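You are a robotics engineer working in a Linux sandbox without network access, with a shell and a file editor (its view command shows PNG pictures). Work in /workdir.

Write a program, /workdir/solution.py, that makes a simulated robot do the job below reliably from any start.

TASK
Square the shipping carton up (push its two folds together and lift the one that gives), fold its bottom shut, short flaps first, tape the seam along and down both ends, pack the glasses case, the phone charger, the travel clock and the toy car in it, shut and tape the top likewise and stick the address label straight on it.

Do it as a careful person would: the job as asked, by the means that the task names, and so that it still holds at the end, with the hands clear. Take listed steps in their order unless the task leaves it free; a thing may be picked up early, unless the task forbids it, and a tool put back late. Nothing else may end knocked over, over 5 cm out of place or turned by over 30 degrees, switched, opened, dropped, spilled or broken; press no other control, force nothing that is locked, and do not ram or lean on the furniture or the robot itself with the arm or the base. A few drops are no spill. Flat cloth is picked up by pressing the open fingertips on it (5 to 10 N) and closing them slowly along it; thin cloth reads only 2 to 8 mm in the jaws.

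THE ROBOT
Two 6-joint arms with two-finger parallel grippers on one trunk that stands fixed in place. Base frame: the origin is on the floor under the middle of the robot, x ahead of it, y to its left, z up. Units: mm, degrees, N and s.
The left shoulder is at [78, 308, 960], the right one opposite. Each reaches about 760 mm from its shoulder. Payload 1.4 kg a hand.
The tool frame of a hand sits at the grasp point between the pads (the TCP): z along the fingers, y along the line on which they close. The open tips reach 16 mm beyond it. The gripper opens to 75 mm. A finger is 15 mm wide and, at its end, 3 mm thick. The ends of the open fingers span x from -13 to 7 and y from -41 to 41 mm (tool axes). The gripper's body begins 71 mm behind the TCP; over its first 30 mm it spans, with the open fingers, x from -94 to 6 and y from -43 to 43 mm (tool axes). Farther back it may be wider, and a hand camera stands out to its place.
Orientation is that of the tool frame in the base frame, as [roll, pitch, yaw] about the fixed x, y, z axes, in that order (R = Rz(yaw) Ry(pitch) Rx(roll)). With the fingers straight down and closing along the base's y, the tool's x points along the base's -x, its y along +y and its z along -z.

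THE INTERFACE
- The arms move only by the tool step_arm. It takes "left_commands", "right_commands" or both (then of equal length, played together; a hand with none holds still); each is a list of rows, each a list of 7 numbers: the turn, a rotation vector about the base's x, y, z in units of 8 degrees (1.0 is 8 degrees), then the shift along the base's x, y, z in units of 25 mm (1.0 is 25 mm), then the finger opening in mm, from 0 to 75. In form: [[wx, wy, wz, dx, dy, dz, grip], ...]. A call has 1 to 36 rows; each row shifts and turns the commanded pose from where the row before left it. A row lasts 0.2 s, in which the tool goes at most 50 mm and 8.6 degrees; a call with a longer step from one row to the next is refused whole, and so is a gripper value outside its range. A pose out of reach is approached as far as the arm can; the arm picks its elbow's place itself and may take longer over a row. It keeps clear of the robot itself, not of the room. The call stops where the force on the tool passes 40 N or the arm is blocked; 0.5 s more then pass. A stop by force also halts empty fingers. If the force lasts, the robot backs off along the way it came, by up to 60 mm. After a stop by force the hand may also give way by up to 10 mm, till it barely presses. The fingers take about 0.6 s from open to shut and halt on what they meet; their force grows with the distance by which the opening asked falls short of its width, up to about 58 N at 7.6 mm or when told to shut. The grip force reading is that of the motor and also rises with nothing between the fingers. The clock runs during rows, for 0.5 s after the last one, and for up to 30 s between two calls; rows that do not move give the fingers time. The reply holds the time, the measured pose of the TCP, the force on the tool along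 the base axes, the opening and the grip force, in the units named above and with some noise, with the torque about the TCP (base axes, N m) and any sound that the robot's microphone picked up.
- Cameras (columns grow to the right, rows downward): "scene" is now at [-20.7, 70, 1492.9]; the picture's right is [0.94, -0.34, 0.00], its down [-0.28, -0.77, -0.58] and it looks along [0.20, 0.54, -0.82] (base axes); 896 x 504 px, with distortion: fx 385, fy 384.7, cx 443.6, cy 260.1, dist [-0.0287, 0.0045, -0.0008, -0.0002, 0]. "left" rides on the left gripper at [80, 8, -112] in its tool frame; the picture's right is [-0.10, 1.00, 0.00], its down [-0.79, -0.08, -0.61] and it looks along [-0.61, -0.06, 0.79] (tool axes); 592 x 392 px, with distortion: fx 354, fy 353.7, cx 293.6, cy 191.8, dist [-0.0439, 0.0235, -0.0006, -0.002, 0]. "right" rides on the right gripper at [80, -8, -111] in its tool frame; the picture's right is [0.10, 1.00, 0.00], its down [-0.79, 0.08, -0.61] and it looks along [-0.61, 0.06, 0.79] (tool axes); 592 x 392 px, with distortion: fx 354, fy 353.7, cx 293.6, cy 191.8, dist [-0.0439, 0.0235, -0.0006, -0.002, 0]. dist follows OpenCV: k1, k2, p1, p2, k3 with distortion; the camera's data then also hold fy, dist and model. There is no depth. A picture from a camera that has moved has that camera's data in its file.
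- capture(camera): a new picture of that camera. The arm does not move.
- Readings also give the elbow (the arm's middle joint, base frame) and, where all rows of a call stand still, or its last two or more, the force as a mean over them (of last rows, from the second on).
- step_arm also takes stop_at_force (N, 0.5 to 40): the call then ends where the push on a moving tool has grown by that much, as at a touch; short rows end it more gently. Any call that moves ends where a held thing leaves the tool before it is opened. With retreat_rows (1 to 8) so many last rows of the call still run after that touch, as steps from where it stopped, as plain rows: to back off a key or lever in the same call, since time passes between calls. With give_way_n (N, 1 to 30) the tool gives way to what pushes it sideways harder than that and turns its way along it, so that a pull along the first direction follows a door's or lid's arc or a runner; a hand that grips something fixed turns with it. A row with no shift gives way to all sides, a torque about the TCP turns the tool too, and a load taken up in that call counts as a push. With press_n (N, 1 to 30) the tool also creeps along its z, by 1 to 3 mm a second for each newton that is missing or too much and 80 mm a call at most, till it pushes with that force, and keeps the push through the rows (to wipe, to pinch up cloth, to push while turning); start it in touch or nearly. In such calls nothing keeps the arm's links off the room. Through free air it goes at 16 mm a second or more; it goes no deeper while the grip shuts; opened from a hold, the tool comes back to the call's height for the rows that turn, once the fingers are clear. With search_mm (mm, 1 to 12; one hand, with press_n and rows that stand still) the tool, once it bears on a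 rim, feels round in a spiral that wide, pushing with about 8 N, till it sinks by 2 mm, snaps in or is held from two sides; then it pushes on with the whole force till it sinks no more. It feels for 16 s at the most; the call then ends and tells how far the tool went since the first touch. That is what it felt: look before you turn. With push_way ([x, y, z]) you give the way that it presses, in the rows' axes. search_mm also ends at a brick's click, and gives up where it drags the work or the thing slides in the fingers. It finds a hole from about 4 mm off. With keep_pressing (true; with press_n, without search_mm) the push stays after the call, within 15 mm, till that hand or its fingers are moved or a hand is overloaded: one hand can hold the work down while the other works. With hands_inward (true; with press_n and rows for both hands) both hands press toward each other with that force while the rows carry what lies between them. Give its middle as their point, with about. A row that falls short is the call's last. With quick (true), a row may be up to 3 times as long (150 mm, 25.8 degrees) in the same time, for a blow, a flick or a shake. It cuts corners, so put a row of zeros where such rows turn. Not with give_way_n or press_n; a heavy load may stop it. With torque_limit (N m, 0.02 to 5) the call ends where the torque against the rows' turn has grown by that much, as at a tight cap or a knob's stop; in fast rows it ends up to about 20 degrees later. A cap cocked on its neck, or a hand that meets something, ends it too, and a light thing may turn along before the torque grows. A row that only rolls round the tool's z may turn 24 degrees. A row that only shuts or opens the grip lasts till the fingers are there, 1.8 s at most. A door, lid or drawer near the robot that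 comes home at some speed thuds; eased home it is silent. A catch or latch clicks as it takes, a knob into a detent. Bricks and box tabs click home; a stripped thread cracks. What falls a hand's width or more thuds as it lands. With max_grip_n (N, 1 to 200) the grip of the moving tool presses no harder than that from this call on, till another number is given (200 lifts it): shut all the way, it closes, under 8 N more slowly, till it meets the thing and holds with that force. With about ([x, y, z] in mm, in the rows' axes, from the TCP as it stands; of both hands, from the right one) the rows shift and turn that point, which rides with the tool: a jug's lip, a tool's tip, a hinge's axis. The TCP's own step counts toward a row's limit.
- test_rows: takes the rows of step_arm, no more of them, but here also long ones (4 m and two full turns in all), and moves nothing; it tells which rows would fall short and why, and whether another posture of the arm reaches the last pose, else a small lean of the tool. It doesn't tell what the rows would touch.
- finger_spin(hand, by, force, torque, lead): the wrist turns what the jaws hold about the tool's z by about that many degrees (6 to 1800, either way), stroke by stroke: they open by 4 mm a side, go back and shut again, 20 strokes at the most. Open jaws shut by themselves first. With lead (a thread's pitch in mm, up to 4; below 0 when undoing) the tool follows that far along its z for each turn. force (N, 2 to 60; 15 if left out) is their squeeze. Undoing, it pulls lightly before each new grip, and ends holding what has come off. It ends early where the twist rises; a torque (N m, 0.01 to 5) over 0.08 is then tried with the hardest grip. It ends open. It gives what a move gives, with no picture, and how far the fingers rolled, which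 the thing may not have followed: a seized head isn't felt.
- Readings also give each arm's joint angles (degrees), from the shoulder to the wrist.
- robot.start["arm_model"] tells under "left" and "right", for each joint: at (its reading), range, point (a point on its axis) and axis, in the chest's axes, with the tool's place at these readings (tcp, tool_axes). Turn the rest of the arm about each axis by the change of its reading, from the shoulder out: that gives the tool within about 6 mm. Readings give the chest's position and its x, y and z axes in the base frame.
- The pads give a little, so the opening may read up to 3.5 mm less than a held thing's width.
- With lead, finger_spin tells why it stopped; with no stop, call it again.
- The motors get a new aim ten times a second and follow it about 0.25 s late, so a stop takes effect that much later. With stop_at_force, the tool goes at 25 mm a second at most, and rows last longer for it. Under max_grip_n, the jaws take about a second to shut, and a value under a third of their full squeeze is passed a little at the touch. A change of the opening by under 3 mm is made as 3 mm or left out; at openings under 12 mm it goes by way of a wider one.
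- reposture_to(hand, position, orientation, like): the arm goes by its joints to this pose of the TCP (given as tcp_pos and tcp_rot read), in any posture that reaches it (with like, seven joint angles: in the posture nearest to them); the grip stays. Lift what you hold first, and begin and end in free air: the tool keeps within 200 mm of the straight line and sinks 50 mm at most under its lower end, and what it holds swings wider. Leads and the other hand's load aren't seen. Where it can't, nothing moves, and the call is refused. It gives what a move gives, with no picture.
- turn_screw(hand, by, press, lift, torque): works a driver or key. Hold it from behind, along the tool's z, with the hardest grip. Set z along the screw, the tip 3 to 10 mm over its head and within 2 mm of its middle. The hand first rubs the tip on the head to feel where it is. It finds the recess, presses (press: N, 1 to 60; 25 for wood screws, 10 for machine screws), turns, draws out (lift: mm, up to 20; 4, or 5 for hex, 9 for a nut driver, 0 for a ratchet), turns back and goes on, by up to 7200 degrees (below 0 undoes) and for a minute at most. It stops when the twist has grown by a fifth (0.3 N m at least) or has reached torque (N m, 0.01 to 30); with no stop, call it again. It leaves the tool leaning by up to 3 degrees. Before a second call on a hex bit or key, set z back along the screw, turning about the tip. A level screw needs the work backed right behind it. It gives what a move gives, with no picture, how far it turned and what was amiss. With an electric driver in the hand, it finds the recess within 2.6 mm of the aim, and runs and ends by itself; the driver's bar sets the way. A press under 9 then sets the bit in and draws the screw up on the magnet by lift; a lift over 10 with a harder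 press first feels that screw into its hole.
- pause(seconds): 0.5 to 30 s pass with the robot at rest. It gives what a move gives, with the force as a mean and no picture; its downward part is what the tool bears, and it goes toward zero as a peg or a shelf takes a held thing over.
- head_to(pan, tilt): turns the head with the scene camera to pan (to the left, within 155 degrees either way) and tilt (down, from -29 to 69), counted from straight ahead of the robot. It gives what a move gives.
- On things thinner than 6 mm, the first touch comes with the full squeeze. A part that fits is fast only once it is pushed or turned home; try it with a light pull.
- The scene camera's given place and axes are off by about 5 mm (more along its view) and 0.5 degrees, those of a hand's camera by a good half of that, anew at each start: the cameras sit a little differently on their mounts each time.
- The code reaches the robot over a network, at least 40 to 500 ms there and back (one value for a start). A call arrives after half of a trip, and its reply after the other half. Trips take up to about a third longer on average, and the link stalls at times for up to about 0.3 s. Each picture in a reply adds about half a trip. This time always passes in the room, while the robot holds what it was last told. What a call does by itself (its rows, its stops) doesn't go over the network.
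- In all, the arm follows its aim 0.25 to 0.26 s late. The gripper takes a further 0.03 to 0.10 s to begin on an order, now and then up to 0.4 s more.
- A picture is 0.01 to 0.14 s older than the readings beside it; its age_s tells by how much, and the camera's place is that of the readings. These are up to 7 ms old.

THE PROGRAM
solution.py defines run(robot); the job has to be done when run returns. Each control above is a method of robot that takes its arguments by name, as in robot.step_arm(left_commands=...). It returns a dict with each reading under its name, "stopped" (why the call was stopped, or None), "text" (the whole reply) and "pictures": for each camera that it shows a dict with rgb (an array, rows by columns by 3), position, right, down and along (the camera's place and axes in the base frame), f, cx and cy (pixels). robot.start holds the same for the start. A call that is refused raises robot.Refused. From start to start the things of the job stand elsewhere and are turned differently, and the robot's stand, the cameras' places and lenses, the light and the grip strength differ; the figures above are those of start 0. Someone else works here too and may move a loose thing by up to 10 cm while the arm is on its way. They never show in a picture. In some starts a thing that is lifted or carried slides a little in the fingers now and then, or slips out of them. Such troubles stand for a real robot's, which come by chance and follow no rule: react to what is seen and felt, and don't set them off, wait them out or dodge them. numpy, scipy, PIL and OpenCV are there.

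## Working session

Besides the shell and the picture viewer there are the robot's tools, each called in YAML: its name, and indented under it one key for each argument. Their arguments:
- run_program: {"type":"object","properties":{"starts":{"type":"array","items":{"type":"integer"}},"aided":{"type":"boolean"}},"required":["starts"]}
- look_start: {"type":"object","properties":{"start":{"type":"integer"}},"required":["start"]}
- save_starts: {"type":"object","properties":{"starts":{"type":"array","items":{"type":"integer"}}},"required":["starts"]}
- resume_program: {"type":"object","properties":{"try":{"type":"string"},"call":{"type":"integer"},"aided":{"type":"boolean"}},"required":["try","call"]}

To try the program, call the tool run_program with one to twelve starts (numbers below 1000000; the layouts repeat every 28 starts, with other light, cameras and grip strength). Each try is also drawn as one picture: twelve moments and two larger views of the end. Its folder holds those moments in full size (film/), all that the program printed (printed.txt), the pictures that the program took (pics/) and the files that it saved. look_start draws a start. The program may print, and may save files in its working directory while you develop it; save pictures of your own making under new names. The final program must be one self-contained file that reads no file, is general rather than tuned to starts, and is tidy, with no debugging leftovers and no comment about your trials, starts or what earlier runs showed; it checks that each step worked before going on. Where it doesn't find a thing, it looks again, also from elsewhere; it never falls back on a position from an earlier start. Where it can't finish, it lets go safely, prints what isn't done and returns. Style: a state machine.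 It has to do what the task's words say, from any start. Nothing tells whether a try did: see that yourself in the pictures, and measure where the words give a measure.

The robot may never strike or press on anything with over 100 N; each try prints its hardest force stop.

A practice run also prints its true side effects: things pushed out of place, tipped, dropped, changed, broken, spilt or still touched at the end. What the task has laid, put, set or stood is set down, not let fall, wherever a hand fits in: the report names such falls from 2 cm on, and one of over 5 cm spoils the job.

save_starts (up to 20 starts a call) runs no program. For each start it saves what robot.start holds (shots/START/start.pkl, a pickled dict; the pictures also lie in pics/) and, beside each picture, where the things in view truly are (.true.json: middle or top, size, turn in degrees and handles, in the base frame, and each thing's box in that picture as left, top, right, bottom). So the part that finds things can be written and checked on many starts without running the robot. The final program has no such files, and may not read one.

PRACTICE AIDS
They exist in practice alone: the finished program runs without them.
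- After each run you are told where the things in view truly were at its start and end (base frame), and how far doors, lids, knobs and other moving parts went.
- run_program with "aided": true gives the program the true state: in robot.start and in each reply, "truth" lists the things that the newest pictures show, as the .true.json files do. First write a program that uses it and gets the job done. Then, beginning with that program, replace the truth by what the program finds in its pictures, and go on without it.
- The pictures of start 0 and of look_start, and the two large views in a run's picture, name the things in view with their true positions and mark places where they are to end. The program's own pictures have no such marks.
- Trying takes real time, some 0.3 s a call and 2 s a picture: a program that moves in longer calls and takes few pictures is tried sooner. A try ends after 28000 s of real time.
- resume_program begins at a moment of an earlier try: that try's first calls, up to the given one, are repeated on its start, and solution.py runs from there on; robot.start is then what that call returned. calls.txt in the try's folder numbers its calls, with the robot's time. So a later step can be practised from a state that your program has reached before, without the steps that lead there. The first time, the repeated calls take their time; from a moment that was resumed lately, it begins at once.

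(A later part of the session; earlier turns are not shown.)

```bash
cd /workdir && cat src/e_things.py
```

```text
# ---------------------------------------------------------------- the things

LENGTH, WIDTH, BOARD, FLAP, SLOT = 220.0, 150.0, 3.7, 76.0, 6.0
LONG_HINGE, SHORT_HINGE = 50.7, 46.8             # from the middle of the walls
LEAFLET_LEAN = 33.0

SHAPES = {
    'table': Blocks(upright((0, 0, -1), (1200, 820, 2))),
    'leaflet': Blocks((rot(X, -LEAFLET_LEAN) @ Z * 148.5, rot(X, -LEAFLET_LEAN), (210, 1, 148.5))),
    'tray': Blocks(upright((0, 0, 13), (240, 200, 2))),
    'feeder': Blocks(upright((0, 10, 37), (120, 100, 74))),
    'label': Blocks(upright((0, 0, 74.5), (76, 114, 1))),
    'gun': Blocks(upright((-90, -17, 29), (125, 20, 30)),
                  *(upright((35, 8, 29), (108, 21.5, 50), yaw) for yaw in np.arange(0, 180, 22.5))),
    'case': rounded((0, 0, 22), vec(145, 54, 36), 9),
    'charger': Blocks(upright((0, 0, 31), (30, 42, 2))),
    'clock': rounded((0, 0, 32), vec(56, 28, 56), 5),
    'car': Blocks(upright((0, 0, 20), (30, 76, 16)), upright((0, 0, 34), (28, 34, 14))),
}
# What is in the arms' way, where that is more; nothing is known of the room on either side of the table.
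BULK = {
    'table': Blocks(upright((-700, -200, 0), (200, 1600, 2000)), upright((700, -200, 0), (200, 1600, 2000))),
    'tray': Blocks(upright((0, 0, 7), (240, 200, 14))),
    'gun': SHAPES['gun'] + Blocks(upright((115, -30, 29), (82, 70, 58)), upright((35, -5, 29), (130, 90, 58))),
    'charger': Blocks(upright((0, 0, 18), (30, 42, 28))),
}
CUES = {'carton': brownness, 'table': colour, 'leaflet': whiteness, 'tray': colour, 'feeder': darkness,
        'label': whiteness, 'gun': brownness, 'case': leather, 'charger': whiteness, 'clock': tealness, 'car': redness}


@dataclass
class Thing:
    """A rigid thing on the table."""
    name: str
    centre: np.ndarray
    yaw: float = 0.0

    @cached_property
    def R(self):
        return rot(Z, self.yaw)

    @property
    def blocks(self):
        return SHAPES[self.name].placed(self.centre, self.R)

    @property
    def bulk(self):
        return BULK[self.name].placed(self.centre, self.R) if self.name in BULK else self.blocks

    @property
    def place(self):
        return vec(*self.centre[:2], self.yaw)

    def at(self, place):
        return replace(self, centre=on_table(place), yaw=place[2])

    def point(self, *local):
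        return self.centre + self.R @ local

    def moved(self, shift, turn=0.0):
        return replace(self, centre=self.centre + shift, yaw=self.yaw + turn)


@dataclass
class Flap:
    """The hinge of a flap: its middle, the ways along it, into the carton and up the open flap, and its length."""
    hinge: np.ndarray
    along: np.ndarray
    inward: np.ndarray
    up: np.ndarray
    length: float

    def radial(self, angle):
        return self.up * cos(angle) + self.inward * sin(angle)

    def normal(self, angle):
        """The way that the flap's outer face looks."""
        return self.radial(angle - 90)

    def point(self, angle, radius, off=0.0, along=0.0):
        return self.hinge + self.radial(angle) * radius + self.normal(angle) * off + self.along * along

    def block(self, angle):
        return (self.point(angle, FLAP / 2), np.transpose([self.along, self.normal(angle), self.radial(angle)]),
                (self.length / 2, BOARD / 2, FLAP / 2))


@dataclass
class Carton(Thing):
    """The carton. Its centre is the spot of the table under its middle, and its x runs along its length.

    Its walls make the angle corner with each other. Its sides count from the end at +x to the left;
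    upper and lower hold their flaps' angles. A lying carton's upper flaps point to its -y.
    """
    lying: bool = True
    corner: float = 2.0
    upper: tuple = (0, 0, 0, 0)
    lower: tuple = (0, 0, 0, 0)

    @cached_property
    def frame(self):
        """The middle of the walls, and axes with z toward the upper flaps."""
        if self.lying:
            return self.centre + Z * (BOARD + WIDTH / 2 * sin(self.corner)), self.R @ rot(X, 90)
        return self.centre + Z * (LONG_HINGE + (BOARD / 2 if any(self.lower) else FLAP)), self.R

    def flap(self, side, end=1):
        middle, R = self.frame
        length, width = R[:, 0] * LENGTH, R @ heading(self.corner) * WIDTH
        out, along = ((length, width), (width, -length), (-length, -width), (-width, length))[side]
        inward, up = cross(R[:, 2], unit(along)), R[:, 2] * end
        hinge = middle + out / 2 - inward * BOARD / 2 + up * (LONG_HINGE if side % 2 else SHORT_HINGE)
        return Flap(hinge, unit(along), inward, up, norm(along) - SLOT)

    @cached_property
    def blocks(self):
        blocks = []
        for side in range(4):
            upper, lower = self.flap(side), self.flap(side, -1)
            blocks += [upper.block(self.upper[side]), lower.block(self.lower[side]),
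                       ((upper.hinge + lower.hinge) / 2, np.transpose([upper.along, upper.inward, upper.up]),
                        ((upper.length + SLOT) / 2, BOARD / 2, norm(upper.hinge - lower.hinge) / 2))]
        return Blocks(*blocks)

    @property
    def slack(self):
        """Whether the walls are up, but free to swing out of square."""
        return self.corner > 10 and not any(self.lower) and max(self.upper) < 60

    def with_flap(self, side, angle):
        return replace(self, upper=(*self.upper[:side], angle, *self.upper[side + 1:]))

    def opened(self, corner):
        """The lying carton with its walls swung up, and its lowest wall where it was."""
        return replace(self, corner=corner).moved(self.R[:, 0] * WIDTH / 2 * (cos(corner) - cos(self.corner)))

    def end_for_end(self):
        """The same standing carton, with its sides counted from the other end."""
        upper, lower = (angles[2:] + angles[:2] for angles in (self.upper, self.lower))
        return replace(self, yaw=self.yaw + (180 if self.yaw < -50 else -180), upper=upper, lower=lower)

    def tipped(self):
        """The carton after a quarter turn that takes its top to its +y."""
        if self.lying:
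            return replace(self, lying=False)
        upper, lower = (tuple(angles[side] for side in (0, 3, 2, 1)) for angles in (self.lower, self.upper))
        return replace(self, lying=True, upper=upper, lower=lower, corner=180 - self.corner)

    def on_way(self, goal, share, lift):
        """The carton in the hands, part of the way to a goal; to one a quarter turn on, it rolls over an edge."""
        middle = self.frame[0] + (goal.frame[0] - self.frame[0]) * share
        turn = rot(Z, (goal.yaw - self.yaw) * share)
        held = replace(self, corner=self.corner + (goal.corner - self.corner) * share)
        if goal.lying != self.lying:
            first, last = self.frame[0] - self.centre, goal.frame[0] - goal.centre
            edge, last_edge = self.centre + self.R[:, 1] * last[2], goal.centre - goal.R[:, 1] * first[2]
            turn = turn @ rot(self.R[:, 0], -90 * share)
            middle = edge + (last_edge - edge) * min(1, 2 * share) + turn @ (self.frame[0] - edge)
        held.frame = (middle + Z * lift, turn @ self.frame[1])
        return held


def on_table(point):
    return vec(point[0], point[1], TABLE_TOP)


def inside_edge(table, points):
    """How far some points all stay inside the table's front edge."""
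    return SHAPES['table'].half[0, 1] + dot(points - table.centre, table.R[:, 1]).min()


def refine(view, thing, cue, reaches=(5, 3, 2), covers=Blocks()):
    """A thing's exact place, from a near guess, and the share of its outline that shows there."""
    def placed(changes):
        return thing.moved(vec(*changes[:2], 0), changes[2])

    spacing = max(3.0, thing.blocks.half.max() / 30)
    changes, shares = fit_edges(lambda changes: [(view, placed(changes).blocks)], [cue], vec(15, 15, 8),
                                reaches, spacing, covers)
    return placed(changes), shares[0]


def search(view, thing, cue, seeds, radius, yaws, stride=5.0):
    """The best match of a thing near any of the seeds, with its score."""
    score, found = max((scan(view, cue, replace(thing, centre=on_table(seed)), radius, yaws, stride)
                        for seed in seeds), key=lambda match: match[0])
    return score, refine(view, found, cue, (stride + 1, 3, 2))[0]


def match_carton(view, guess, radius, turn):
    """The carton's place and shape near a guess, and the share of its outline that shows there."""
    cue = cardboard(view)
    sprung = [10 < angle < 89.5 for angle in guess.upper]

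    def fitted(carton, flaps, reaches):
        def changed(by):
            shaped = replace(carton, corner=carton.corner + by[3], upper=tuple(carton.upper + by[4:8]))
            return shaped.moved(vec(*by[:2], 0), by[2])

        def model(by):
            bent = changed(by)
            frame, bent = bent.frame, replace(bent, lower=tuple(carton.lower + by[8:]))
            bent.frame = frame
            return [(view, bent.blocks)]

        on_flaps = not carton.lying and not any(carton.lower)
        spread = vec(15, 15, 8, 10 * carton.slack, *flaps * vec(*sprung), *[flaps * on_flaps] * 4) + 0.001
        changes, shares = fit_edges(model, [cue], spread, reaches)
        return changed(changes), shares[0]

    corners = [corner for corner in range(18, 125, 14) if abs(corner - guess.corner) < 2.5 * turn]
    yaws = guess.yaw + np.arange(-turn, turn + 1, 6)
    matches = sorted((scan(view, cue, replace(guess, corner=corner), radius, yaws, 9)
                      for corner in (corners if guess.slack else [guess.corner])), key=lambda match: -match[0])
    carton = max((fitted(match, 0, (8, 5, 3)) for _, match in matches[:3]), key=lambda fit: fit[1])[0]
    for side in (3, 1, 0, 2):
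        if sprung[side]:
            carton = max((carton.with_flap(side, angle) for angle in range(-6, 90, 4)),
                         key=lambda other: evidence(view, cue, other.blocks) - abs(other.upper[side] - guess.upper[side]) / 8)
    return fitted(carton, 3, (4, 3, 2))


def survey(view):
    """All things on the table as one view shows them, each with the score of its match."""
    found = {}

    def find(thing, seeds, radius, yaws, stride):
        found[thing.name] = search(view, thing, CUES[thing.name](view), seeds, radius, yaws, stride)
        return found[thing.name][1]

    carton = find(Carton('carton', NONE), blobs(view, brownness(view), 750, 300), 48, range(0, 180, 4), 8)
    find(Thing('gun', NONE), blobs(view, redness(view), 790, 110, 3), 56, range(0, 360, 8), 8)
    clock = find(Thing('clock', NONE), blobs(view, tealness(view), 780, 50, 3), 15, range(0, 180, 8), 3)
    case = find(Thing('case', NONE), [clock.centre], 160, range(0, 180, 6), 5)
    find(Thing('car', NONE), [clock.centre], 160, range(0, 180, 8), 4)
    tray = find(Thing('tray', NONE), [(clock.centre + case.centre) / 2], 45, range(0, 180, 2), 3)
    find(Thing('charger', NONE), [tray.centre], 110, range(0, 180, 10), 4)
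    print_closed = cv2.morphologyEx(whiteness(view), cv2.MORPH_CLOSE, np.ones((5, 5)))
    label = find(Thing('label', NONE), blobs(view, print_closed, 815, 80, 12), 20, range(0, 180, 5), 4)
    find(Thing('feeder', NONE), [label.centre], 36, [label.yaw, label.yaw - 180], 4)
    leaflet = find(Thing('leaflet', NONE), [carton.centre + X * 200], 320, range(-150, -30, 3), 8)
    find(Thing('table', NONE), [leaflet.centre], 120, leaflet.yaw + np.arange(-15, 15), 6)
    found['carton'] = found['carton'][0], min((carton, carton.moved(NONE, -180)), key=lambda c: slot_light(view, c))
    return found


def slot_light(view, carton):
    """How light a view is where a flat carton has its two dark slots."""
    slots = [carton.flap(1, end).point(0, radius, BOARD / 2, LENGTH / 2 + aside)
             for end in (1, -1) for radius in range(10, 70, 5) for aside in range(-6, 7)]
    return sample(whiteness(view), view.project(np.array(slots))).reshape(-1, 13).min(axis=1).mean()


def tape_shows(view, points, across):
    """At which points the card has the tape's deeper colour, against the card on either side."""
    patches = points[:, None] + across * vec(-44, -38, 38, 44, -12, -6, 6, 12)[:, None]
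    tints = sample(brownness(view), view.project(patches))[..., 0]
    return np.median(tints[:, 4:], axis=1) - np.median(tints[:, :4], axis=1) > 0.4


def handle_end(view):
    """How far the gun's handle stands up in the jaws, in degrees, by where the hand's camera shows its corner."""
    crimson = cv2.GaussianBlur(view.light @ vec(1, -2, 1), (0, 0), 3) > 0.5
    _, parts, sizes, _ = cv2.connectedComponentsWithStats(crimson.astype(np.uint8))
    if sizes[1:, cv2.CC_STAT_AREA].max(initial=0) < 4000:
        raise Setback('the tape gun is not in the hand')
    rows, columns = np.nonzero(parts == 1 + sizes[1:, cv2.CC_STAT_AREA].argmax())
    return rows[np.argsort(2 * columns - rows)[:200]].mean() / (0.059 * view.K[1, 1])


def prong_lines(view, charger):
    """How clearly fine lines show where a charger has its prongs."""
    patch = np.array([[charger.point(x, y, 18) for x in range(-10, 11)] for y in range(26, 36, 2)])
    return abs(np.diff(sample(view.light, view.project(patch))[..., 1].mean(axis=0), 2)).mean()
```

```bash
cd /workdir && sed -n 183,220p src/b_arms.py; cat src/d_sight.py; cat dev/hooks.py
```

```text
                self.grip = old_grip + (aim.grip - old_grip) * s
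            wrench = old.wrench + (aim.wrench - old.wrench) * s
            wanted = q + self.lag + self.bias + SLACK * self.way + self.give(q, wrench + self.load.wrench(R))
            rows.append(self.row_to(*self.nominal.pose(np.clip(wanted, Q_LOW, Q_HIGH))))
            last = q
        self.aim = replace(aim, grip=None)
        return rows

    def row_to(self, p, R):
        shift, swing = p - self.command[0], rotvec(R @ self.command[1].T)
        share = min(1.0, 49 / max(norm(shift), 1e-9), 8.5 / max(norm(swing), 1e-9))
        self.command = (self.command[0] + shift * share, from_rotvec(swing * share) @ self.command[1])
        return [float(value) for value in (*swing * share / 8, *shift * share / 25, np.clip(self.grip, 0, 75))]

    def take_back(self, rows):
        """Strike rows that were not run from the command."""
        p, R = self.command
        for row in rows[::-1]:
            p, R = p - 25 * vec(*row[3:6]), from_rotvec(-8 * vec(*row[:3])) @ R
        self.forget()
        self.command = p, R

    def correct(self):
        """Shift the command by what the joints have missed, and by their slack where they must turn back."""
        miss = self.joints(self.aim) - self.q
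        way = np.sign(miss) * (abs(miss) > 0.06)
        self.bias = np.clip(self.bias + miss * abs(way), -2.0, 2.0)
        self.way = np.where(way * self.way < 0, 0.5 * way, self.way)

    def miss(self):
        return self.here(self.aim.at).point - self.aim.point

    def lack(self):
        """By how much the push falls short, to judge by how far the tool has stayed behind."""
        way = self.aim.push / max(norm(self.aim.push), 1e-9)
        return np.clip(-dot(self.miss(), way) / 7, -1.5, 1.5)

    def is_there(self, tolerance):
# ---------------------------------------------------------------- sight

class View:
    """A picture, its camera's place, and the parts of the robot that hide some of it."""

    def __init__(self, picture, screens):
        self.light = np.log(cv2.GaussianBlur(np.asarray(picture['rgb'], np.float32), (0, 0), 0.7) + 8)
        self.p = vec(*picture['position'])
        self.R = axes(vec(*picture['along']), vec(*picture['right']))
        self.K = np.array([[picture['f'], 0, picture['cx']], [0, picture.get('fy', picture['f']), picture['cy']],
                           [0, 0, 1]], float)
        self.distortion = vec(*picture.get('dist', [0] * 5))
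        self.screens = screens[(screens[:, :3] - self.p) @ self.R[:, 2] > 40 + screens[:, 3]]

    def moved(self, shift, turn):
        """The same view from a camera shifted and turned; what hides things near the camera goes along."""
        view = copy.copy(self)
        view.p, view.R = self.p + shift, turn @ self.R
        view.screens = carried(self.screens - (*self.p, 0), view.p, turn)
        return view

    def project(self, points):
        local = (points - self.p) @ self.R
        depth = np.maximum(local[..., 2], 1)
        x, y = local[..., 0] / depth, local[..., 1] / depth
        square = np.minimum(x * x + y * y, 3)
        k1, k2, p1, p2, k3 = self.distortion
        scale = 1 + square * (k1 + square * (k2 + square * k3)) + 2 * np.clip(p1 * y + p2 * x, -0.1, 0.1)
        return np.stack([self.K[0, 0] * (x * scale + p2 * square) + self.K[0, 2],
                         self.K[1, 1] * (y * scale + p1 * square) + self.K[1, 2]], axis=-1)

    def shows(self, points, margin=0.03):
        """Which points are in the picture and not behind the robot."""
        pixels, distance = self.project(points), norm(points - self.p)
        centres = self.screens[:, :3] - self.p
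        along = np.clip(unit(points - self.p) @ centres.T, 0, distance[..., None])
        aside = dot(centres, centres) - 2 * along * (unit(points - self.p) @ centres.T) + along ** 2
        hidden = (aside < (self.screens[:, 3] + margin * norm(centres)) ** 2).any(axis=-1)
        return ~hidden & (pixels > 3).all(axis=-1) & (pixels < vec(*self.light.shape[1::-1]) - 4).all(axis=-1)

    def hidden(self):
        """A mask of the pixels that the robot may hide."""
        mask = np.zeros(self.light.shape[:2], np.uint8)
        for *centre, radius in self.screens:
            ring = axes(centre - self.p, Y)[:, :2] @ [cos(np.arange(0, 360, 30)), sin(np.arange(0, 360, 30))]
            cv2.fillPoly(mask, [self.project(centre + ring.T * (radius + 0.025 * norm(centre - self.p))).astype(np.int32)], 1)
        return mask > 0


def sample(image, pixels):
    """An image's values at these pixels, with its channels last."""
    flat = pixels.reshape(-1, pixels.shape[-2], 2).astype(np.float32)
    parts = [cv2.remap(image, flat[k:k + 30000], None, cv2.INTER_LINEAR, borderMode=cv2.BORDER_REPLICATE)
             for k in range(0, len(flat), 30000)]
    return np.concatenate(parts).reshape(pixels.shape[:-1] + (-1,))


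def contrast(inside, outside):
    """With one channel, how much higher the inside is; with more, how much it differs."""
    step = inside - outside
    return step[..., 0] if step.shape[-1] == 1 else norm(step)


class Outline:
    """Points on those edges of some blocks that a view shows against something farther off."""

    def __init__(self, view, blocks, spacing, covers=Blocks()):
        index, local, along = blocks.edge_points(spacing)
        points = blocks.world(index, local)
        rays, distance = unit(points - view.p), norm(points - view.p)
        aside = unit(cross(rays, blocks.world(index, local + along) - points))
        one, other = (blocks.depths(view.p, unit(rays + sign * aside / distance[:, None])) - distance
                      for sign in (0.3, -0.3))
        keep = (np.minimum(one, other) > -4) & (np.minimum(one, other) < 12) & (np.maximum(one, other) > 25)
        keep &= covers.depths(view.p, rays) > distance - 2
        self.index, self.local, self.along = index[keep], local[keep], along[keep]
        self.outward = (aside * np.sign(one - other)[:, None])[keep]

    def points(self, blocks):
        return blocks.world(self.index, self.local)

    def normals(self, view, blocks):
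        """The way out of the outline at each point, in the picture."""
        pixels = view.project(self.points(blocks))
        normals = unit(view.project(blocks.world(self.index, self.local + self.along)) - pixels)[:, ::-1] * (1, -1)
        return normals * np.sign(dot(view.project(self.points(blocks) + self.outward) - pixels, normals))[:, None]


def find_edges(cue, pixels, normals, reach):
    """How far along each normal the clearest edge of the cue lies, and how clear it is."""
    steps = np.arange(-reach - 1.5, reach + 1.6, 0.5)
    profile = sample(cue, pixels[:, None] + normals[:, None] * steps[:, None])
    strength = contrast(profile[:, :-4], profile[:, 4:])
    steps = steps[2:-2]
    best = np.clip((strength * (1 - 0.5 * (steps / (reach + 1)) ** 2)).argmax(axis=1), 1, len(steps) - 2)
    before, peak, after = (strength[np.arange(len(best)), best + k] for k in (-1, 0, 1))
    between = np.clip(0.5 * (before - after) / np.minimum(before - 2 * peak + after, -1e-6), -1, 1)
    return steps[best] + 0.5 * between, peak


def fit_edges(model, cues, spread, reaches, spacing=6.0, covers=Blocks()):
    """The changes to a model that lay its outlines on the cues' edges, and each view's share of points that fit.

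    model(changes) gives a view and some blocks for each cue; spread is how large each change may well be.
    """
    changes = np.zeros(len(spread))
    for reach in reaches:
        scene = model(changes)
        outlines = [Outline(view, blocks, spacing, covers) for view, blocks in scene]
        found = []
        for (view, blocks), outline, cue in zip(scene, outlines, cues):
            points, normals = outline.points(blocks), outline.normals(view, blocks)
            found.append((normals, view.shows(points), *find_edges(cue, view.project(points), normals, reach)))
        normals, shown, offsets, strength = map(np.concatenate, zip(*found))
        places = [dot(normals, np.concatenate([view.project(outline.points(blocks))
                                               for (view, blocks), outline in zip(model(changes + nudge), outlines)]))
                  for nudge in np.vstack([0 * spread, np.diag(0.01 * spread)])]
        slopes = (places[1:] - places[0]).T / (0.01 * spread)
        step, noise = np.zeros(len(spread)), max(0.6, reach / 4)
        for _ in range(6):
            weights = shown * np.clip(2 * strength - 0.6, 0, 1) / (noise ** 2 + (offsets - slopes @ step) ** 2)
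            step = np.linalg.solve((slopes.T * weights) @ slopes + np.diag(spread ** -2.0),
                                   (slopes.T * weights) @ offsets - changes / spread ** 2)
        changes = changes + step
    return changes, [(shown & (abs(offsets) < 1.5) & (strength > 0.4)).sum() / max(shown.sum(), 0.25 * len(shown))
                     for _, shown, offsets, strength in found]


def scan(view, cue, thing, radius, yaws, stride=5.0):
    """The place within a radius, and the yaw among those given, at which a thing's outline shows best."""
    ticks = np.arange(-(radius // stride), radius // stride + 1) * stride
    shifts = np.stack(np.meshgrid(ticks, ticks, [0]), axis=-1).reshape(-1, 1, 3)
    open_view = 1 - view.hidden().astype(np.float32)
    best = (-np.inf, thing)
    for yaw in yaws:
        turned = thing.moved(NONE, yaw - thing.yaw)
        blocks = turned.blocks
        outline = Outline(view, blocks, max(7.0, blocks.half.max() / 8))
        points = outline.points(blocks)
        aside = outline.normals(view, blocks) * (1.2 + 0.6 * stride * view.K[0, 0] / norm(thing.centre - view.p))
        pixels = view.project(points + shifts)
        clear = np.clip(contrast(sample(cue, pixels - aside), sample(cue, pixels + aside)), -0.5, 1.3)
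        seen = sample(open_view, pixels)[..., 0]
        scores = dot(np.tanh(clear), seen) / np.maximum(seen.sum(axis=1), 0.75 * len(points))
        if scores.max() > best[0]:
            best = (scores.max(), turned.moved(shifts[scores.argmax(), 0]))
    return best


def evidence(view, cue, blocks):
    """The length of outline that shows where these blocks have it, less the length that does not.

    Edges that lie on each other in the picture count once.
    """
    outline = Outline(view, blocks, 8.0)
    points = outline.points(blocks)
    pixels = view.project(points)
    strength = find_edges(cue, pixels, outline.normals(view, blocks), 1.5)[1]
    crowding = np.exp(-(norm(pixels - pixels[:, None]) / 6) ** 2).sum(axis=1)
    return 16 * dot((np.tanh(strength) - 0.55) / crowding, view.shows(points))


def blobs(view, cue, height, size, count=4):
    """The places at some height over the table where the cue stands out most over a patch of this size."""
    grid = np.stack(np.meshgrid(np.arange(-100, 1000, 5.0), np.arange(-900, 900, 5.0), [height]), axis=-1)[:, :, 0]
    pixels = view.project(grid)
    inside = (pixels > 0).all(axis=-1) & (pixels < view.light.shape[1::-1]).all(axis=-1)
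    plan = sample(cue, pixels)[..., 0]
    plan = (cv2.GaussianBlur(plan, (0, 0), size / 20) - cv2.GaussianBlur(plan, (0, 0), size / 9)) * inside
    peaks = plan * (plan == cv2.dilate(plan, np.ones((9, 9))))
    return grid.reshape(-1, 3)[np.argsort(-peaks, axis=None)[:count]]


class Eyes:
    """The three cameras, with the faults of their mounts."""

    def __init__(self, robot, body):
        self.robot, self.body = robot, body
        self.faults = {camera: np.zeros(6) for camera in ('scene', *HANDS)}
        self.calibrated = False

    def raw(self, camera):
        """A view placed as the robot reads it, with the posture of the arm that carries the camera."""
        picture = self.robot.capture(camera=camera)['pictures'][camera]
        arms = self.body.arms
        screens = [arm.nominal.balls(arm.q, arm.width) if hand == camera else arm.balls(arm.q)
                   for hand, arm in arms.items()]
        view = View(picture, np.vstack(screens))
        return (view, arms[camera].reading, arms[camera].q) if camera in arms else (view,)

    @staticmethod
    def corrected(faults, chain, view, reading=None, q=None):
        """A raw view, placed where its camera truly was."""
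        shift, turn = NONE, np.eye(3)
        if reading:
            p, R = chain.pose(q)
            turn = R @ reading[1].T
            shift = p + turn @ (view.p - reading[0]) - view.p
        view = view.moved(shift, turn)
        view.p, view.R = view.p + view.R @ faults[:3], view.R @ from_rotvec(faults[3:])
        return view

    def view(self, camera='scene'):
        chain = self.body.arms[camera].chain if camera in HANDS else None
        return self.corrected(self.faults[camera], chain, *self.raw(camera))

    def calibrate(self, shots, thing):
        """Find the faults of arms and cameras from raw views of one thing; tell where it is and how each view fits."""
        arm_spread = [1, 0.4, 0.4, 1.3, 1.8, 2.2, 4, 3, 3, 0.6, 0.5, 2.5, 2.5, 3, 0.25, 0.25, 0.2]
        spread = vec(*arm_spread, *arm_spread, 5, 5, 8, 0.5, 0.5, 0.5, 15, 15, 3)

        def unpack(changes):
            chains = {hand: Chain(hand, changes[k:k + 11]) for hand, k in zip(HANDS, (0, 17))}
            faults = {'left': changes[11:17], 'right': changes[28:34], 'scene': changes[34:40]}
            return chains, faults, thing.moved(vec(*changes[40:42], 0), changes[42])

        def model(changes):
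            chains, faults, placed = unpack(changes)
            blocks = placed.blocks
            return [(self.corrected(faults[camera], chains.get(camera), *shot), blocks) for camera, shot in shots]

        cues = [brownness(shot[0]) for _, shot in shots]
        changes, shares = fit_edges(model, cues, spread, (50, 35, 20, 10, 5, 3, 3), spacing=8)
        chains, self.faults, placed = unpack(changes)
        for hand, arm in self.body.arms.items():
            q = arm.joints(arm.aim)
            arm.chain = chains[hand]
            arm.aim = arm.posture(q)
        self.calibrated = True
        return placed, shares


# Cues: images in which a thing stands out from its surroundings by about 1.

def brownness(view):
    return (view.light[..., 0] - view.light[..., 2]) / 0.3


def red_tint(view):
    tint = view.light[..., 0] - view.light[..., 1]
    return tint - np.median(tint)


def redness(view):
    return np.clip(red_tint(view) - 0.25, 0, 0.5) / 0.35


def leather(view):
    tint = cv2.GaussianBlur(red_tint(view), (0, 0), 1)
    near_red = cv2.dilate((tint > 0.6).astype(np.float32), np.ones((7, 7)))
    return np.clip(tint, 0, 0.3) / 0.2 * (1 - near_red)


def tealness(view):
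    return np.clip(-red_tint(view), 0, 0.5) / 0.3


def whiteness(view):
    return view.light.min(axis=2) / 0.25


def darkness(view):
    return -view.light[..., 0] / 0.6


def colour(view):
    return view.light / 0.25


def cardboard(view):
    return np.dstack([1.4 * brownness(view), view.light[..., 1] / 0.4])
# appended to the sources in development builds: logging, saving and resuming
import pickle,time,traceback,os
np.set_printoptions(precision=1,suppress=True,linewidth=220)
class Dev: truth=None; log=None; n=0; t=0; T={}; job=None; shots=None; tn={}
def say(*a):
    if Dev.log is None: Dev.log=open('log.txt','w')
    print(*[('%.1f'%x if isinstance(x,float) else x) for x in a],file=Dev.log,flush=True)
class Spy:
    def __init__(s,robot): s.r=robot; s.start=robot.start; s.Refused=robot.Refused
    def __getattr__(s,name):
        def call(**k):
            Dev.n+=1; r=getattr(s.r,name)(**k); Dev.t=r.get('time_s',Dev.t); Dev.truth=r.get('truth')
            for t in r.get('truth') or []: n=t['name'].replace('shipping carton','C'); Dev.T[n]=t; Dev.tn[n]=Dev.n
            odd=[l[:260] for l in r['text'].split('\n') if l and not l.startswith(('taken','stops so far','time_s','chest','head p','left joints allow','right joints allow')+tuple(h+'_'+k for h in HANDS for k in ('tcp','force:','wrist','width','gripper_f','joint','elbow','mean')))]
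            if odd: say('  >>',Dev.n,*odd)
            if name=='capture':
                Dev.shots=Dev.shots or open('shots.pkl','wb'); c=k['camera']
                pickle.dump((Dev.n,c,dict(r['pictures'][c],rgb=cv2.imencode('.png',np.asarray(r['pictures'][c]['rgb'],np.uint8))[1]),freeze(),r.get('truth'),[f.name for f in traceback.extract_stack()[-9:-2]],Dev.state),Dev.shots); Dev.shots.flush()
            return r
        return call
def freeze():
    j=Dev.job; return dict(arms=j.body.arms,eyes={k:v for k,v in j.eyes.__dict__.items() if k not in('robot','body')},job={k:v for k,v in j.__dict__.items() if k not in('robot','body','eyes')})
def thaw(j,d):
    for h in HANDS: j.body.arms[h].__dict__.update(d['arms'][h].__dict__)
    j.eyes.__dict__.update(d['eyes']); j.__dict__.update(d['job'])
def truth():
    T={n:t for n,t in Dev.T.items() if Dev.tn[n]==Dev.n}
    return ' '.join('%s=%.0f'%(''.join('k' if w=='back' else w[0] for w in n.split()[1:]),t['now']) for n,t in sorted(T.items()) if 'now' in t and abs(t['now'])>2.5 and abs(t['now']-90.5)>1.5 and n not in('C back wall','C left wall'))+(' C=%d,%d,%d/%d/%d'%(*T['C']['centre'],T['C']['yaw'],T['C']['tilt']) if 'C' in T else '')+''.join(' %s=%s'%(n,{k:v for k,v in t.items() if k not in('name','box','handles')}) for n,t in T.items() if 'tape' in n and 'gun' not in n)+gun_error(T)+''.join(' %s=%d,%d,%d/%d/%d'%(n.split()[1],*t['centre'],t['yaw'],t['tilt']) for n,t in T.items() if n in('glasses case','phone charger','travel clock','toy car','address label') and Dev.state in('pack','stick_label','smooth_label') and moved(n,t))
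def moved(n,t,last={}):
    m=norm(last.get(n,NONE)-t['centre'])>1; last[n]=vec(*t['centre']); return m
def gun_error(T):
    a=Dev.job.body.left; t=T.get('red tape gun')
    if not t or a.load.weight!=5.4: return ''
    h=a.here(-GUN_HOLD@GUN_AXES); return ' G%s'%((t['centre']-h.point-(h.R@GUN_AXES.T)[:,2]*29)).round()
_move=Body.move
def move(self,left=None,right=None,**k):
    st=[f.name for f in traceback.extract_stack()[-7:-1] if f.name!='move']; P=[[p] if isinstance(p,Aim) else list(p or []) for p in (left,right)]; left,right=P
    if max(map(len,P))>1 and 'follow' not in st and any(n in st for n in FILM):
        for i in range(max(map(len,P))):
            r=move(self,*[p and p[min(i,len(p)-1)] for p in P],**k)
            if r: break
        return r
    r=_move(self,left,right,**k)
    if 'follow' not in st and 'settle' not in st:
        say('%d %s'%(Dev.n,[n for n in st if n not in('go','reach')][-1][:4]),*['%s %d,%d,%d p%.0f w%.0f'%(a.hand[0],*a.miss().round(),norm(a.aim.push),a.width) for a,p in zip(self.arms.values(),(left,right)) if p],truth())
        if FILM and any(n in st for n in FILM): [self.robot.capture(camera=c) for c in ('scene','right','left') if c=='scene' or c in FILM]
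    return r
Body.move=move
_corr=Arm.correct; _settle=Body.settle
def corr(a): Dev.sl.append('%s%.1f'%(a.hand[0],norm(a.miss()))); _corr(a)
def settle(b,*h,**k):
    Dev.sl=[]; _settle(b,*h,**k); print(Dev.n,Dev.state,*Dev.sl,'=',*['%.1f'%norm(b.arms[x].miss()) for x in h],file=open('settle.txt','a'))
Arm.correct=corr; Body.settle=settle; Dev.state=''
def tell(c): return '(%.0f %.0f %.1f) %s c%.0f %s'%(*c.centre[:2],c.yaw,'LS'[not c.lying],c.corner,np.round(c.upper).astype(int))
_match=match_carton
def match_carton(view,g,*a):
    c,sh=_match(view,g,*a); e=''
    if Dev.tn.get('C')==Dev.n: k=1 if any(c.lower) else 3; e='err %s %.1f'%(((c.flap(k).hinge+c.flap(k,-1).hinge)/2-Dev.T['C']['centre']).round(),c.yaw-Dev.T['C']['yaw'])
    say('  seen',Dev.n,tell(g),'->',tell(c),'%.2f'%sh,e,truth().split(' C=')[0]); return c,sh
_search=search
def search(view,t,*a,**k):
    sc,f=_search(view,t,*a,**k)
    if Dev.n>50: say('  found',Dev.n,t.name,'%.2f'%sc,(f.centre-t.centre)[:2],'%.0f'%(f.yaw-t.yaw))
    return sc,f
_he=handle_end
def handle_end(v): r=_he(v); say('  handle',float(r)); return r
_ts=tape_shows
def tape_shows(*a): r=_ts(*a); say('  tape',''.join('.#'[int(x)] for x in r)); return r
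def brief(ch): return ' '.join('%s %.0f/%.0f %s'%(h[0],c.room,c.merit,c.numbers.round().astype(int)) for h,c in ch.items())
def spy(cls,name,show):
    f=getattr(cls,name)
    def g(*a,**k): r=f(*a,**k); say('  '+name,show(r)); return r
    setattr(cls,name,g)
spy(Job,'plan',brief); spy(Body,'feel',lambda r:[round(float(v.sum()),1) for v in r.values()])
def register():
    import sys,types
    m=sys.modules.setdefault('prog',types.ModuleType('prog'))
    for c in (Chain,Arm,Aim,Load,Thing,Carton,Blocks,View,Flap): c.__module__='prog'; setattr(m,c.__name__,c)
register()
def run(robot):
    robot=Spy(robot)
    if 'left_tcp_pos' not in robot.start: robot.start=robot.pause(seconds=0.5)
    job=Dev.job=Job(robot); state=job.look_round
    if RESUME:
        n,name,d=pickle.load(open(RESUME,'rb')); thaw(job,d); Dev.n+=n; exec(SET); state=getattr(job,FIRST or name,None) or job.next_state()
    fails=0
    while state and state.__name__ not in STOP:
        Dev.state=state.__name__; pickle.dump((Dev.n,state.__name__,freeze()),open('s%04d_%s.pkl'%(Dev.n,state.__name__),'wb')); say('==',state.__name__,Dev.n,'t',Dev.t,'cpu',time.process_time())
        try: state(); fails*=state==job.recover; state=job.next_state()
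        except Exception as e:
            say(traceback.format_exc()[-700:] if not isinstance(e,Setback) else 'SETBACK %s %s'%(e,[f.name for f in traceback.extract_tb(e.__traceback__)][1:])); print(Dev.n,state.__name__,str(e)[:50]); fails+=1; job.setbacks+=1; state=job.recover
            if fails>=STRICT or not isinstance(e,Setback): return
    name=state.__name__ if state else 'end'; pickle.dump((Dev.n,name,freeze()),open('s%04d_%s.pkl'%(Dev.n,name),'wb')); say('== stop',name,Dev.n,Dev.t)
    try: 'extra' in globals() and extra(job)
    except Exception as e: say(traceback.format_exc()[-700:]); print('extra failed',e)
```

```bash
cd /workdir && cat dev/build.py dev/L; cat dev/all.py | head -120
```

```text
# build.py final | build.py [STOP=a,b] [FILM=a,b] [RESUME=runs/x/sNNNN_state.pkl] [FIRST=state] [STRICT=0] [X=dev/extra.py]
import sys,glob
src='\n\n'.join(open(f).read() for f in sorted(glob.glob('/workdir/src/*.py')))
src=src.replace('\n\n\n    # ---','\n\n    # ---')
if sys.argv[1:]!=['final']:
    o=dict(a.split('=',1) for a in sys.argv[1:])
    src+='\nSTOP=%r; FILM=%r; RESUME=%r; FIRST=%r; STRICT=%s\n'%(o.get('STOP','').split(','),[f for f in o.get('FILM','').split(',') if f],o.get('RESUME') and '/workdir/'+glob.glob(o['RESUME'])[0],o.get('FIRST'),o.get('STRICT','1'))
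    src+='SET=%r\n'%o.get('SET','')+open('/workdir/dev/hooks.py').read()+(open(o['X']).read() if 'X' in o else '')
compile(src,'solution.py','exec'); open('/workdir/solution.py','w').write(src)
#!/bin/bash
cat $(ls -d /workdir/runs/[0-9]*${1:+start$1}/ | tail -1)log.txt | cut -c1-${2:-170}
# the program's sources in one namespace
import glob,sys,pickle,json,time
open('/tmp/prog.py','w').write('\n\n'.join(open(f).read() for f in sorted(glob.glob('/workdir/src/*.py')))+'\nSTOP=FILM=[];RESUME=None;TRUTH=0\n'+open('/workdir/dev/hooks.py').read())
exec(compile(open('/tmp/prog.py').read(),'/tmp/prog.py','exec')); Dev.log=sys.stdout
class Pic(dict):
    def __getitem__(s,k): v=dict.__getitem__(s,k); return cv2.imdecode(v,1) if k=='rgb' and v.ndim<3 else v
def shots(run):
    f=open(run+'/shots.pkl','rb'); out=[]
    try:
        while 1: e=list(pickle.load(f)); e[2]=Pic(e[2]); out.append(e)
    except EOFError: return out
class Fake:
    class Refused(Exception): pass
    start=pickle.load(open('/workdir/shots/27/start.pkl','rb'))
    def capture(s,camera): return {'pictures':{camera:s.pic}}
def job_at(d,pic=None):
    j=Dev.job=Job(Fake()); thaw(j,copy.deepcopy(d)); j.robot.pic=pic; return j
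def job_of(pattern): return job_at(pickle.load(open(sorted(glob.glob('/workdir/runs/'+pattern))[-1],'rb'))[2])
np.set_printoptions(precision=1,suppress=True,linewidth=200)
def draw(im,view,blocks,col=(0,255,0),k=1,sp=4):
    o=Outline(view,blocks,sp); P=o.points(blocks)
    for (x,y),s in zip((view.project(P)+.5)*k-.5,view.shows(P)):
        if abs(x)<1e4 and abs(y)<1e4: cv2.circle(im,(round(x),round(y)),0,col if s else (255,0,255),-1)
def big(rgb,k=1): return cv2.resize(np.ascontiguousarray(rgb[...,::-1]),None,fx=k,fy=k,interpolation=cv2.INTER_CUBIC)
def tile(ims,cols,out='/tmp/m.png'):
    ims=list(ims)
    while len(ims)%cols: ims.append(ims[0]*0)
    cv2.imwrite(out,np.vstack([np.hstack(ims[i:i+cols]) for i in range(0,len(ims),cols)]))
TRUE={'tray':'lost property tray','feeder':'label feeder','label':'address label','gun':'red tape gun','case':'glasses case','charger':'phone charger','clock':'travel clock','car':'toy car'}

def layouts(pat='05[12]_*'):
    for run in sorted(glob.glob('/workdir/runs/'+pat),key=lambda r:int(r.split('start')[1])):
        s=int(run.split('start')[1]); f='/workdir/runs/layout%02d.pkl'%s
        if not os.path.exists(f):
            S=shots(run); j=job_at(S[-1][3]); T={t['name']:t for e in S[::-1] for t in e[4]}
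            for n,t in TRUE.items():
                if t in T: j.things[n]=Thing(n,on_table(T[t]['centre']),T[t]['yaw'])
            pickle.dump({n:(t.centre,t.yaw) for n,t in j.things.items()},open(f,'wb'))
    for f in sorted(glob.glob('/workdir/runs/layout*.pkl')):
        j=Dev.job=Job(Fake()); j.things={n:(Carton if n=='carton' else Thing)(n,*t) for n,t in pickle.load(open(f,'rb')).items()}
        for a in j.body.arms.values(): a.q=PARKED.copy(); a.forget()
        yield int(f[-6:-4]),j
def brief(ch): return ' '.join('%s %.0f/%.0f %s'%(h[0],c.room,c.merit,c.numbers.round().astype(int)) for h,c in ch.items())
def where(c): return '(%.0f %.0f %.0f)'%(*c.centre[:2],c.yaw)
def why(j,ch,ob):
    out=[]
    for h,c in ch.items():
        arm=j.body.arms[h]; L=[]
        for k,a in enumerate(c.aims):
            q=arm.joints(a); b=arm.balls(q,a.grip,c.ways.load)
            for n,v in (('lo',(q-Q_LOW)*(3,3,.9,3,3,3)),('hi',(Q_HIGH-q)*3),('near',a.near.gaps(b[:len(LEEWAY)])+LEEWAY),('tab',TABLE.gaps(b[:len(LEEWAY)])+LEEWAY),('ob',ob.gaps(b)+5*(b[:,3]<18)))+((('arm',gaps_between(b,ch[OTHER[h]].balls[k])-6),) if len(ch)>1 else ()):
                L.append((v.min(),n,v.argmin(),k))
        L.sort(); seen=[]
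        for v,n,i,k in L:
            if n not in [s[1] for s in seen] and v<25 and len(seen)<3: seen.append((v,n,i,k))
        out.append('%s%s '%(h[0],c.numbers.round().astype(int))+' '.join('%.0f:%s%d@%d'%s for s in seen))
    return ' | '.join(out)
def mock_at(n,state): return job_at(pickle.load(open('/tmp/mock_%d_%s.pkl'%(n,state),'rb')))
def topview(j,*extra,k=.4,arms=None):
    im=np.full((int(1100*k),int(1500*k),3),255,np.uint8); P=lambda p:(int((750-p[1])*k),int((1000-p[0])*k))
    def box(B,col):
        for b in B.balls(6): cv2.circle(im,P(b),0,col,-1)
    box(TRUNK,(0,0,0))
    for n,t in j.things.items(): box(t.blocks if n=='table' else t.bulk,(0,100,200) if n=='carton' else (120,120,120))
    for c in extra: box(c.blocks,(0,170,0))
    for B in arms or []:
        for b in B: cv2.circle(im,P(b),max(1,int(b[3]*k)),(255,0,0),1)
    return im
```

```bash
cd /workdir && python dev/build.py STRICT=3 && echo built && grep -v NOWAY /tmp/m1.txt /tmp/m2.txt | cut -c1-60,300-
```

```text
built
/tmp/m1.txt:1 |su 13 |to 25 |fsf >(437 -44 -62) 25 22 |flf 2-16 -29) 25 25 25 25 25 25 |sl 25 20 |sl 24 sim 999 cpu 255
/tmp/m1.txt:2 |su 17 |to 25 |fsf >(443 0 -57) 25 22 |flf 23 6) 25 25 25 25 25 25 |sl 24 20 |sl 25 sim 981 cpu 232
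/tmp/m2.txt:15 |su >(468 179 -74) SETBACK the hands cannot s
/tmp/m2.txt:22 |su >(448 -125 -84) 25 16 |to 24 |fsf 22 |flf6 -148 -78) 25 >(406 -148 -78) 25 25 25 25 21 21 |sl 25 15 |sl 25 sim 964 cpu 286
/tmp/m2.txt:23 |su 17 |to 25 |fsf 14 |flf >(422 -35 -60) 18 61 -34) 25 25 25 25 25 25 |sl 25 15 |sl 25 sim 967 cpu 255
```

run_program:
  starts: [29,30,31,32,33,34,35,36,37,38,39,40]
  aided: true

```text
start 29: the program ran to its end; ended at 1261 s after 611 calls; force stops 0; side effects: lp carton front top is still touched; lp gun is still touched; picture: runs/079_start29/film.png
truly, at the start (base frame, mm): glasses case middle [306.0, -437.0, 762.0], turned -122.0 degrees; shipping carton inside top [504.0, -52.0, 818.0], turned -124.0 degrees; phone charger middle [274.0, -322.0, 758.0], turned -128.0 degrees; travel clock middle [229.0, -383.0, 772.0], turned -119.0 degrees; toy car middle [185.0, -448.0, 763.0], turned -121.0 degrees; address label middle [446.0, -502.0, 815.0], turned -124.0 degrees; lost property tray middle [267.0, -412.0, 747.0], turned -124.0 degrees; label feeder middle [468.0, -516.0, 777.0], turned -124.0 degrees; shipping carton right wall middle [437.0, -231.0, 744.0], turned to 2.0 degrees (shut 90.0, open 0.0); shipping carton right bottom flap middle [367.0, -183.0, 744.0], turned to -0.0 degrees (shut 90.0, open 0.0); shipping carton back bottom flap middle [383.0, -152.0, 751.0], turned to 0.0 degrees (shut 90.0, open 0.0); shipping carton front bottom flap middle [467.0, -27.0, 742.0], turned to 0.0 degrees (shut 90.0, open 0.0); shipping carton right top flap middle [508.0, -278.0, 744.0], turned to -0.0 degrees (shut 90.0, open 0.0); shipping carton back wall middle [457.0, -201.0, 751.0], turned to 178.0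 degrees (shut 90.0, open 0.0); shipping carton left bottom flap middle [490.0, -1.0, 748.0], turned to 0.0 degrees (shut 90.0, open 0.0); shipping carton back top flap middle [531.0, -251.0, 751.0], turned to 0.0 degrees (shut 90.0, open 0.0)
truly, at the end (base frame, mm): shipping carton middle [471.0, -220.0, 792.0], turned 137.0 degrees; glasses case middle [519.0, -195.0, 765.0], turned 141.0 degrees; travel clock middle [550.0, -132.0, 772.0], turned 48.0 degrees; toy car middle [584.0, -172.0, 764.0], turned 48.0 degrees; red tape gun middle [481.0, -107.0, 1034.0], turned -43.0 degrees; shipping carton front top flap middle [496.0, -193.0, 854.0], turned to 73.4 degrees (shut 90.0, open 0.0); shipping carton left top flap middle [578.0, -213.0, 840.0], turned to 88.5 degrees (shut 90.0, open 0.0); shipping carton left wall middle [606.0, -239.0, 792.0], turned to 90.3 degrees (shut 90.0, open 0.0); shipping carton left bottom flap middle [578.0, -213.0, 745.0], turned to 89.7 degrees (shut 90.0, open 0.0); shipping carton back top flap middle [556.0, -128.0, 868.0], turned to 49.6 degrees (shut 90.0, open 0.0); shipping carton right top flap middle [469.0, -114.0, 840.0], turned to 88.7 degrees (shut 90.0, open 0.0); shipping carton back bottom flap middle [550.0, -135.0, 742.0], turned to 90.0 degrees (shut 90.0, open 0.0); shipping carton back wall middle [576.0, -107.0, 792.0], turned to 89.7 degrees (shut 90.0, open 0.0); shipping carton right wall middle [441.0, -87.0, 792.0], turned to 90.3 degrees (shut 90.0, open 0.0); carton leaflet middle [771.0, -334.0, 873.0], turned -124.0 degrees; label feeder middle [468.0, -516.0, 777.0], turned -124.0 degrees
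truly, parts that move: shipping carton right wall turns from 90 (shut) to 0 (open) degrees: 2 at the start, 2 to 135 on the way, 90.3 at the end; shipping carton right bottom flap turns from 90 (shut) to 0 (open) degrees: -0 at the start, -0.7 to 155.1 on the way, 89.7 at the end; shipping carton back bottom flap turns from 90 (shut) to 0 (open) degrees: 0 at the start, -2.1 to 90.3 on the way, 90 at the end; shipping carton front bottom flap turns from 90 (shut) to 0 (open) degrees: 0 at the start, -2.1 to 90.3 on the way, 90 at the end; shipping carton right top flap turns from 90 (shut) to 0 (open) degrees: -0 at the start, -0 to 155.3 on the way, 88.7 at the end; shipping carton back wall turns from 90 (shut) to 0 (open) degrees: 178 at the start, 45 to 178 on the way, 89.7 at the end; shipping carton left bottom flap turns from 90 (shut) to 0 (open) degrees: 0 at the start, -0.7 to 151 on the way, 89.7 at the end; shipping carton back top flap turns from 90 (shut) to 0 (open) degrees: 0 at the start, -1.4 to 90.3 on the way, 49.6 at the end
99 fold_short_flaps the carton is out of square
209 tape the arm was stopped (out of reach)
347 pack the car is not to be seen
374 pack the arm was stopped (stopped in row 3 (right hand)
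550 tape the arm was stopped (out of reach)
552 recover the arm has no free way
611 tape the arm was stopped (out of reach)

start 30: the program ran to its end; ended at 1392 s after 638 calls; force stops 1, the hardest at 44 N; side effects: none; picture: runs/079_start30/film.png
truly, at the start (base frame, mm): shipping carton middle [483.0, 196.0, 742.0], turned -57.0 degrees; glasses case middle [618.0, -252.0, 762.0], turned -74.0 degrees; shipping carton inside top [445.0, 172.0, 818.0], turned -57.0 degrees; phone charger middle [511.0, -200.0, 758.0], turned -80.0 degrees; travel clock middle [526.0, -274.0, 772.0], turned -71.0 degrees; toy car middle [546.0, -349.0, 763.0], turned -73.0 degrees; address label middle [767.0, -205.0, 815.0], turned -73.0 degrees; shipping carton left bottom flap middle [393.0, 179.0, 748.0], turned to 0.0 degrees (shut 90.0, open 0.0); shipping carton front bottom flap middle [408.0, 148.0, 742.0], turned to 0.0 degrees (shut 90.0, open 0.0); shipping carton left wall middle [464.0, 225.0, 748.0], turned to 2.0 degrees (shut 90.0, open 0.0); shipping carton back bottom flap middle [489.0, 21.0, 751.0], turned to 0.0 degrees (shut 90.0, open 0.0); shipping carton right bottom flap middle [511.0, -6.0, 744.0], turned to -0.0 degrees (shut 90.0, open 0.0); shipping carton back wall middle [564.0, 69.0, 751.0], turned to 178.0 degrees (shut 90.0, open 0.0); shipping carton left top flap middle [536.0, 271.0, 748.0], turned to 0.0 degrees (shut 90.0, open 0.0); shipping carton front top flap middle [558.0, 243.0, 742.0], turned to 0.0 degrees (shut 90.0, open 0.0); shipping carton back top flap middle [639.0, 117.0, 751.0], turned to 0.0 degrees (shut 90.0, open 0.0)
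truly, at the end (base frame, mm): shipping carton middle [459.0, -56.0, 792.0], turned 167.0 degrees; glasses case middle [493.0, -8.0, 765.0], turned -15.0 degrees; travel clock middle [491.0, 61.0, 771.0], turned -108.0 degrees; toy car middle [546.0, 39.0, 766.0], turned -107.0 degrees; address label middle [767.0, -205.0, 815.0], turned -73.0 degrees
truly, parts that move: shipping carton left bottom flap turns from 90 (shut) to 0 (open) degrees: 0 at the start, 0 to 155.3 on the way, 89.7 at the end; shipping carton front bottom flap turns from 90 (shut) to 0 (open) degrees: 0 at the start, -0.1 to 90.3 on the way, 90 at the end; shipping carton left wall turns from 90 (shut) to 0 (open) degrees: 2 at the start, 2 to 135 on the way, 90.3 at the end; shipping carton back bottom flap turns from 90 (shut) to 0 (open) degrees: 0 at the start, -0.7 to 90.3 on the way, 90 at the end; shipping carton right bottom flap turns from 90 (shut) to 0 (open) degrees: -0 at the start, -0 to 151.7 on the way, 89.7 at the end; shipping carton back wall turns from 90 (shut) to 0 (open) degrees: 178 at the start, 45 to 178 on the way, 89.7 at the end; shipping carton left top flap turns from 90 (shut) to 0 (open) degrees: 0 at the start, 0 to 127.9 on the way, 77.5 at the end; shipping carton front top flap turns from 90 (shut) to 0 (open) degrees: 0 at the start, -1.2 to 15.6 on the way, 4.7 at the end
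208 tape the arm was stopped (out of reach)
278 tape the tape has not stuck all the way
552 fold_long_flaps the arm was stopped (stopped in row 3 (right hand)
596 fold_long_flaps a long flap still stands up
638 fold_long_flaps a long flap still stands up

start 31: the program ran to its end; ended at 486 s after 258 calls; force stops 0; side effects: none; picture: runs/079_start31/film.png
truly, at the start (base frame, mm): glasses case middle [478.0, -279.0, 762.0], turned -87.0 degrees; shipping carton inside top [429.0, 145.0, 818.0], turned -112.0 degrees; phone charger middle [386.0, -203.0, 758.0], turned -93.0 degrees; travel clock middle [383.0, -278.0, 772.0], turned -84.0 degrees; toy car middle [385.0, -356.0, 763.0], turned -86.0 degrees; address label middle [600.0, -232.0, 815.0], turned -75.0 degrees; shipping carton back bottom flap middle [332.0, 23.0, 751.0], turned to 0.0 degrees (shut 90.0, open 0.0); shipping carton right bottom flap middle [322.0, -11.0, 744.0], turned to -0.0 degrees (shut 90.0, open 0.0); lost property tray middle [432.0, -280.0, 747.0], turned -89.0 degrees; shipping carton front bottom flap middle [388.0, 162.0, 742.0], turned to 0.0 degrees (shut 90.0, open 0.0); shipping carton back wall middle [414.0, -10.0, 751.0], turned to 178.0 degrees (shut 90.0, open 0.0); shipping carton right wall middle [401.0, -43.0, 744.0], turned to 2.0 degrees (shut 90.0, open 0.0); shipping carton left bottom flap middle [404.0, 193.0, 748.0], turned to 0.0 degrees (shut 90.0, open 0.0); shipping carton right top flap middle [480.0, -74.0, 744.0], turned to -0.0 degrees (shut 90.0, open 0.0); shipping carton left wall middle [483.0, 162.0, 748.0], turned to 2.0 degrees (shut 90.0, open 0.0); shipping carton back top flap middle [497.0, -43.0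, 751.0], turned to 0.0 degrees (shut 90.0, open 0.0)
truly, at the end (base frame, mm): shipping carton middle [404.0, -77.0, 866.0], turned -35.0 degrees; glasses case middle [478.0, -279.0, 762.0], turned -87.0 degrees; shipping carton inside top [448.0, -14.0, 911.0], turned -35.0 degrees; phone charger middle [386.0, -203.0, 758.0], turned -93.0 degrees; travel clock middle [384.0, -278.0, 772.0], turned -84.0 degrees; toy car middle [385.0, -356.0, 763.0], turned -86.0 degrees; address label middle [600.0, -232.0, 815.0], turned -75.0 degrees; shipping carton front bottom flap middle [407.0, -74.0, 955.0], turned to 6.4 degrees (shut 90.0, open 0.0)
truly, parts that move: shipping carton back bottom flap turns from 90 (shut) to 0 (open) degrees: 0 at the start, -2.6 to 18 on the way, 5.7 at the end; shipping carton right bottom flap turns from 90 (shut) to 0 (open) degrees: -0 at the start, -0 to 152.1 on the way, 80 at the end; shipping carton front bottom flap turns from 90 (shut) to 0 (open) degrees: 0 at the start, -0.4 to 17.4 on the way, 6.4 at the end; shipping carton back wall turns from 90 (shut) to 0 (open) degrees: 178 at the start, 45 to 178 on the way, 91.7 at the end; shipping carton right wall turns from 90 (shut) to 0 (open) degrees: 2 at the start, 2 to 135 on the way, 88.3 at the end; shipping carton left bottom flap turns from 90 (shut) to 0 (open) degrees: 0 at the start, -0.1 to 154.1 on the way, 81 at the end; shipping carton right top flap turns from 90 (shut) to 0 (open) degrees: -0 at the start, -0 to -0 on the way, -0 at the end; shipping carton left wall turns from 90 (shut) to 0 (open) degrees: 2 at the start, 2 to 135 on the way, 88.3 at the end
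166 fold_long_flaps a long flap still stands up
212 fold_long_flaps a long flap still stands up
258 fold_long_flaps a long flap still stands up

start 32: the program ran to its end; ended at 294 s after 114 calls; force stops 0; side effects: none; picture: runs/079_start32/film.png
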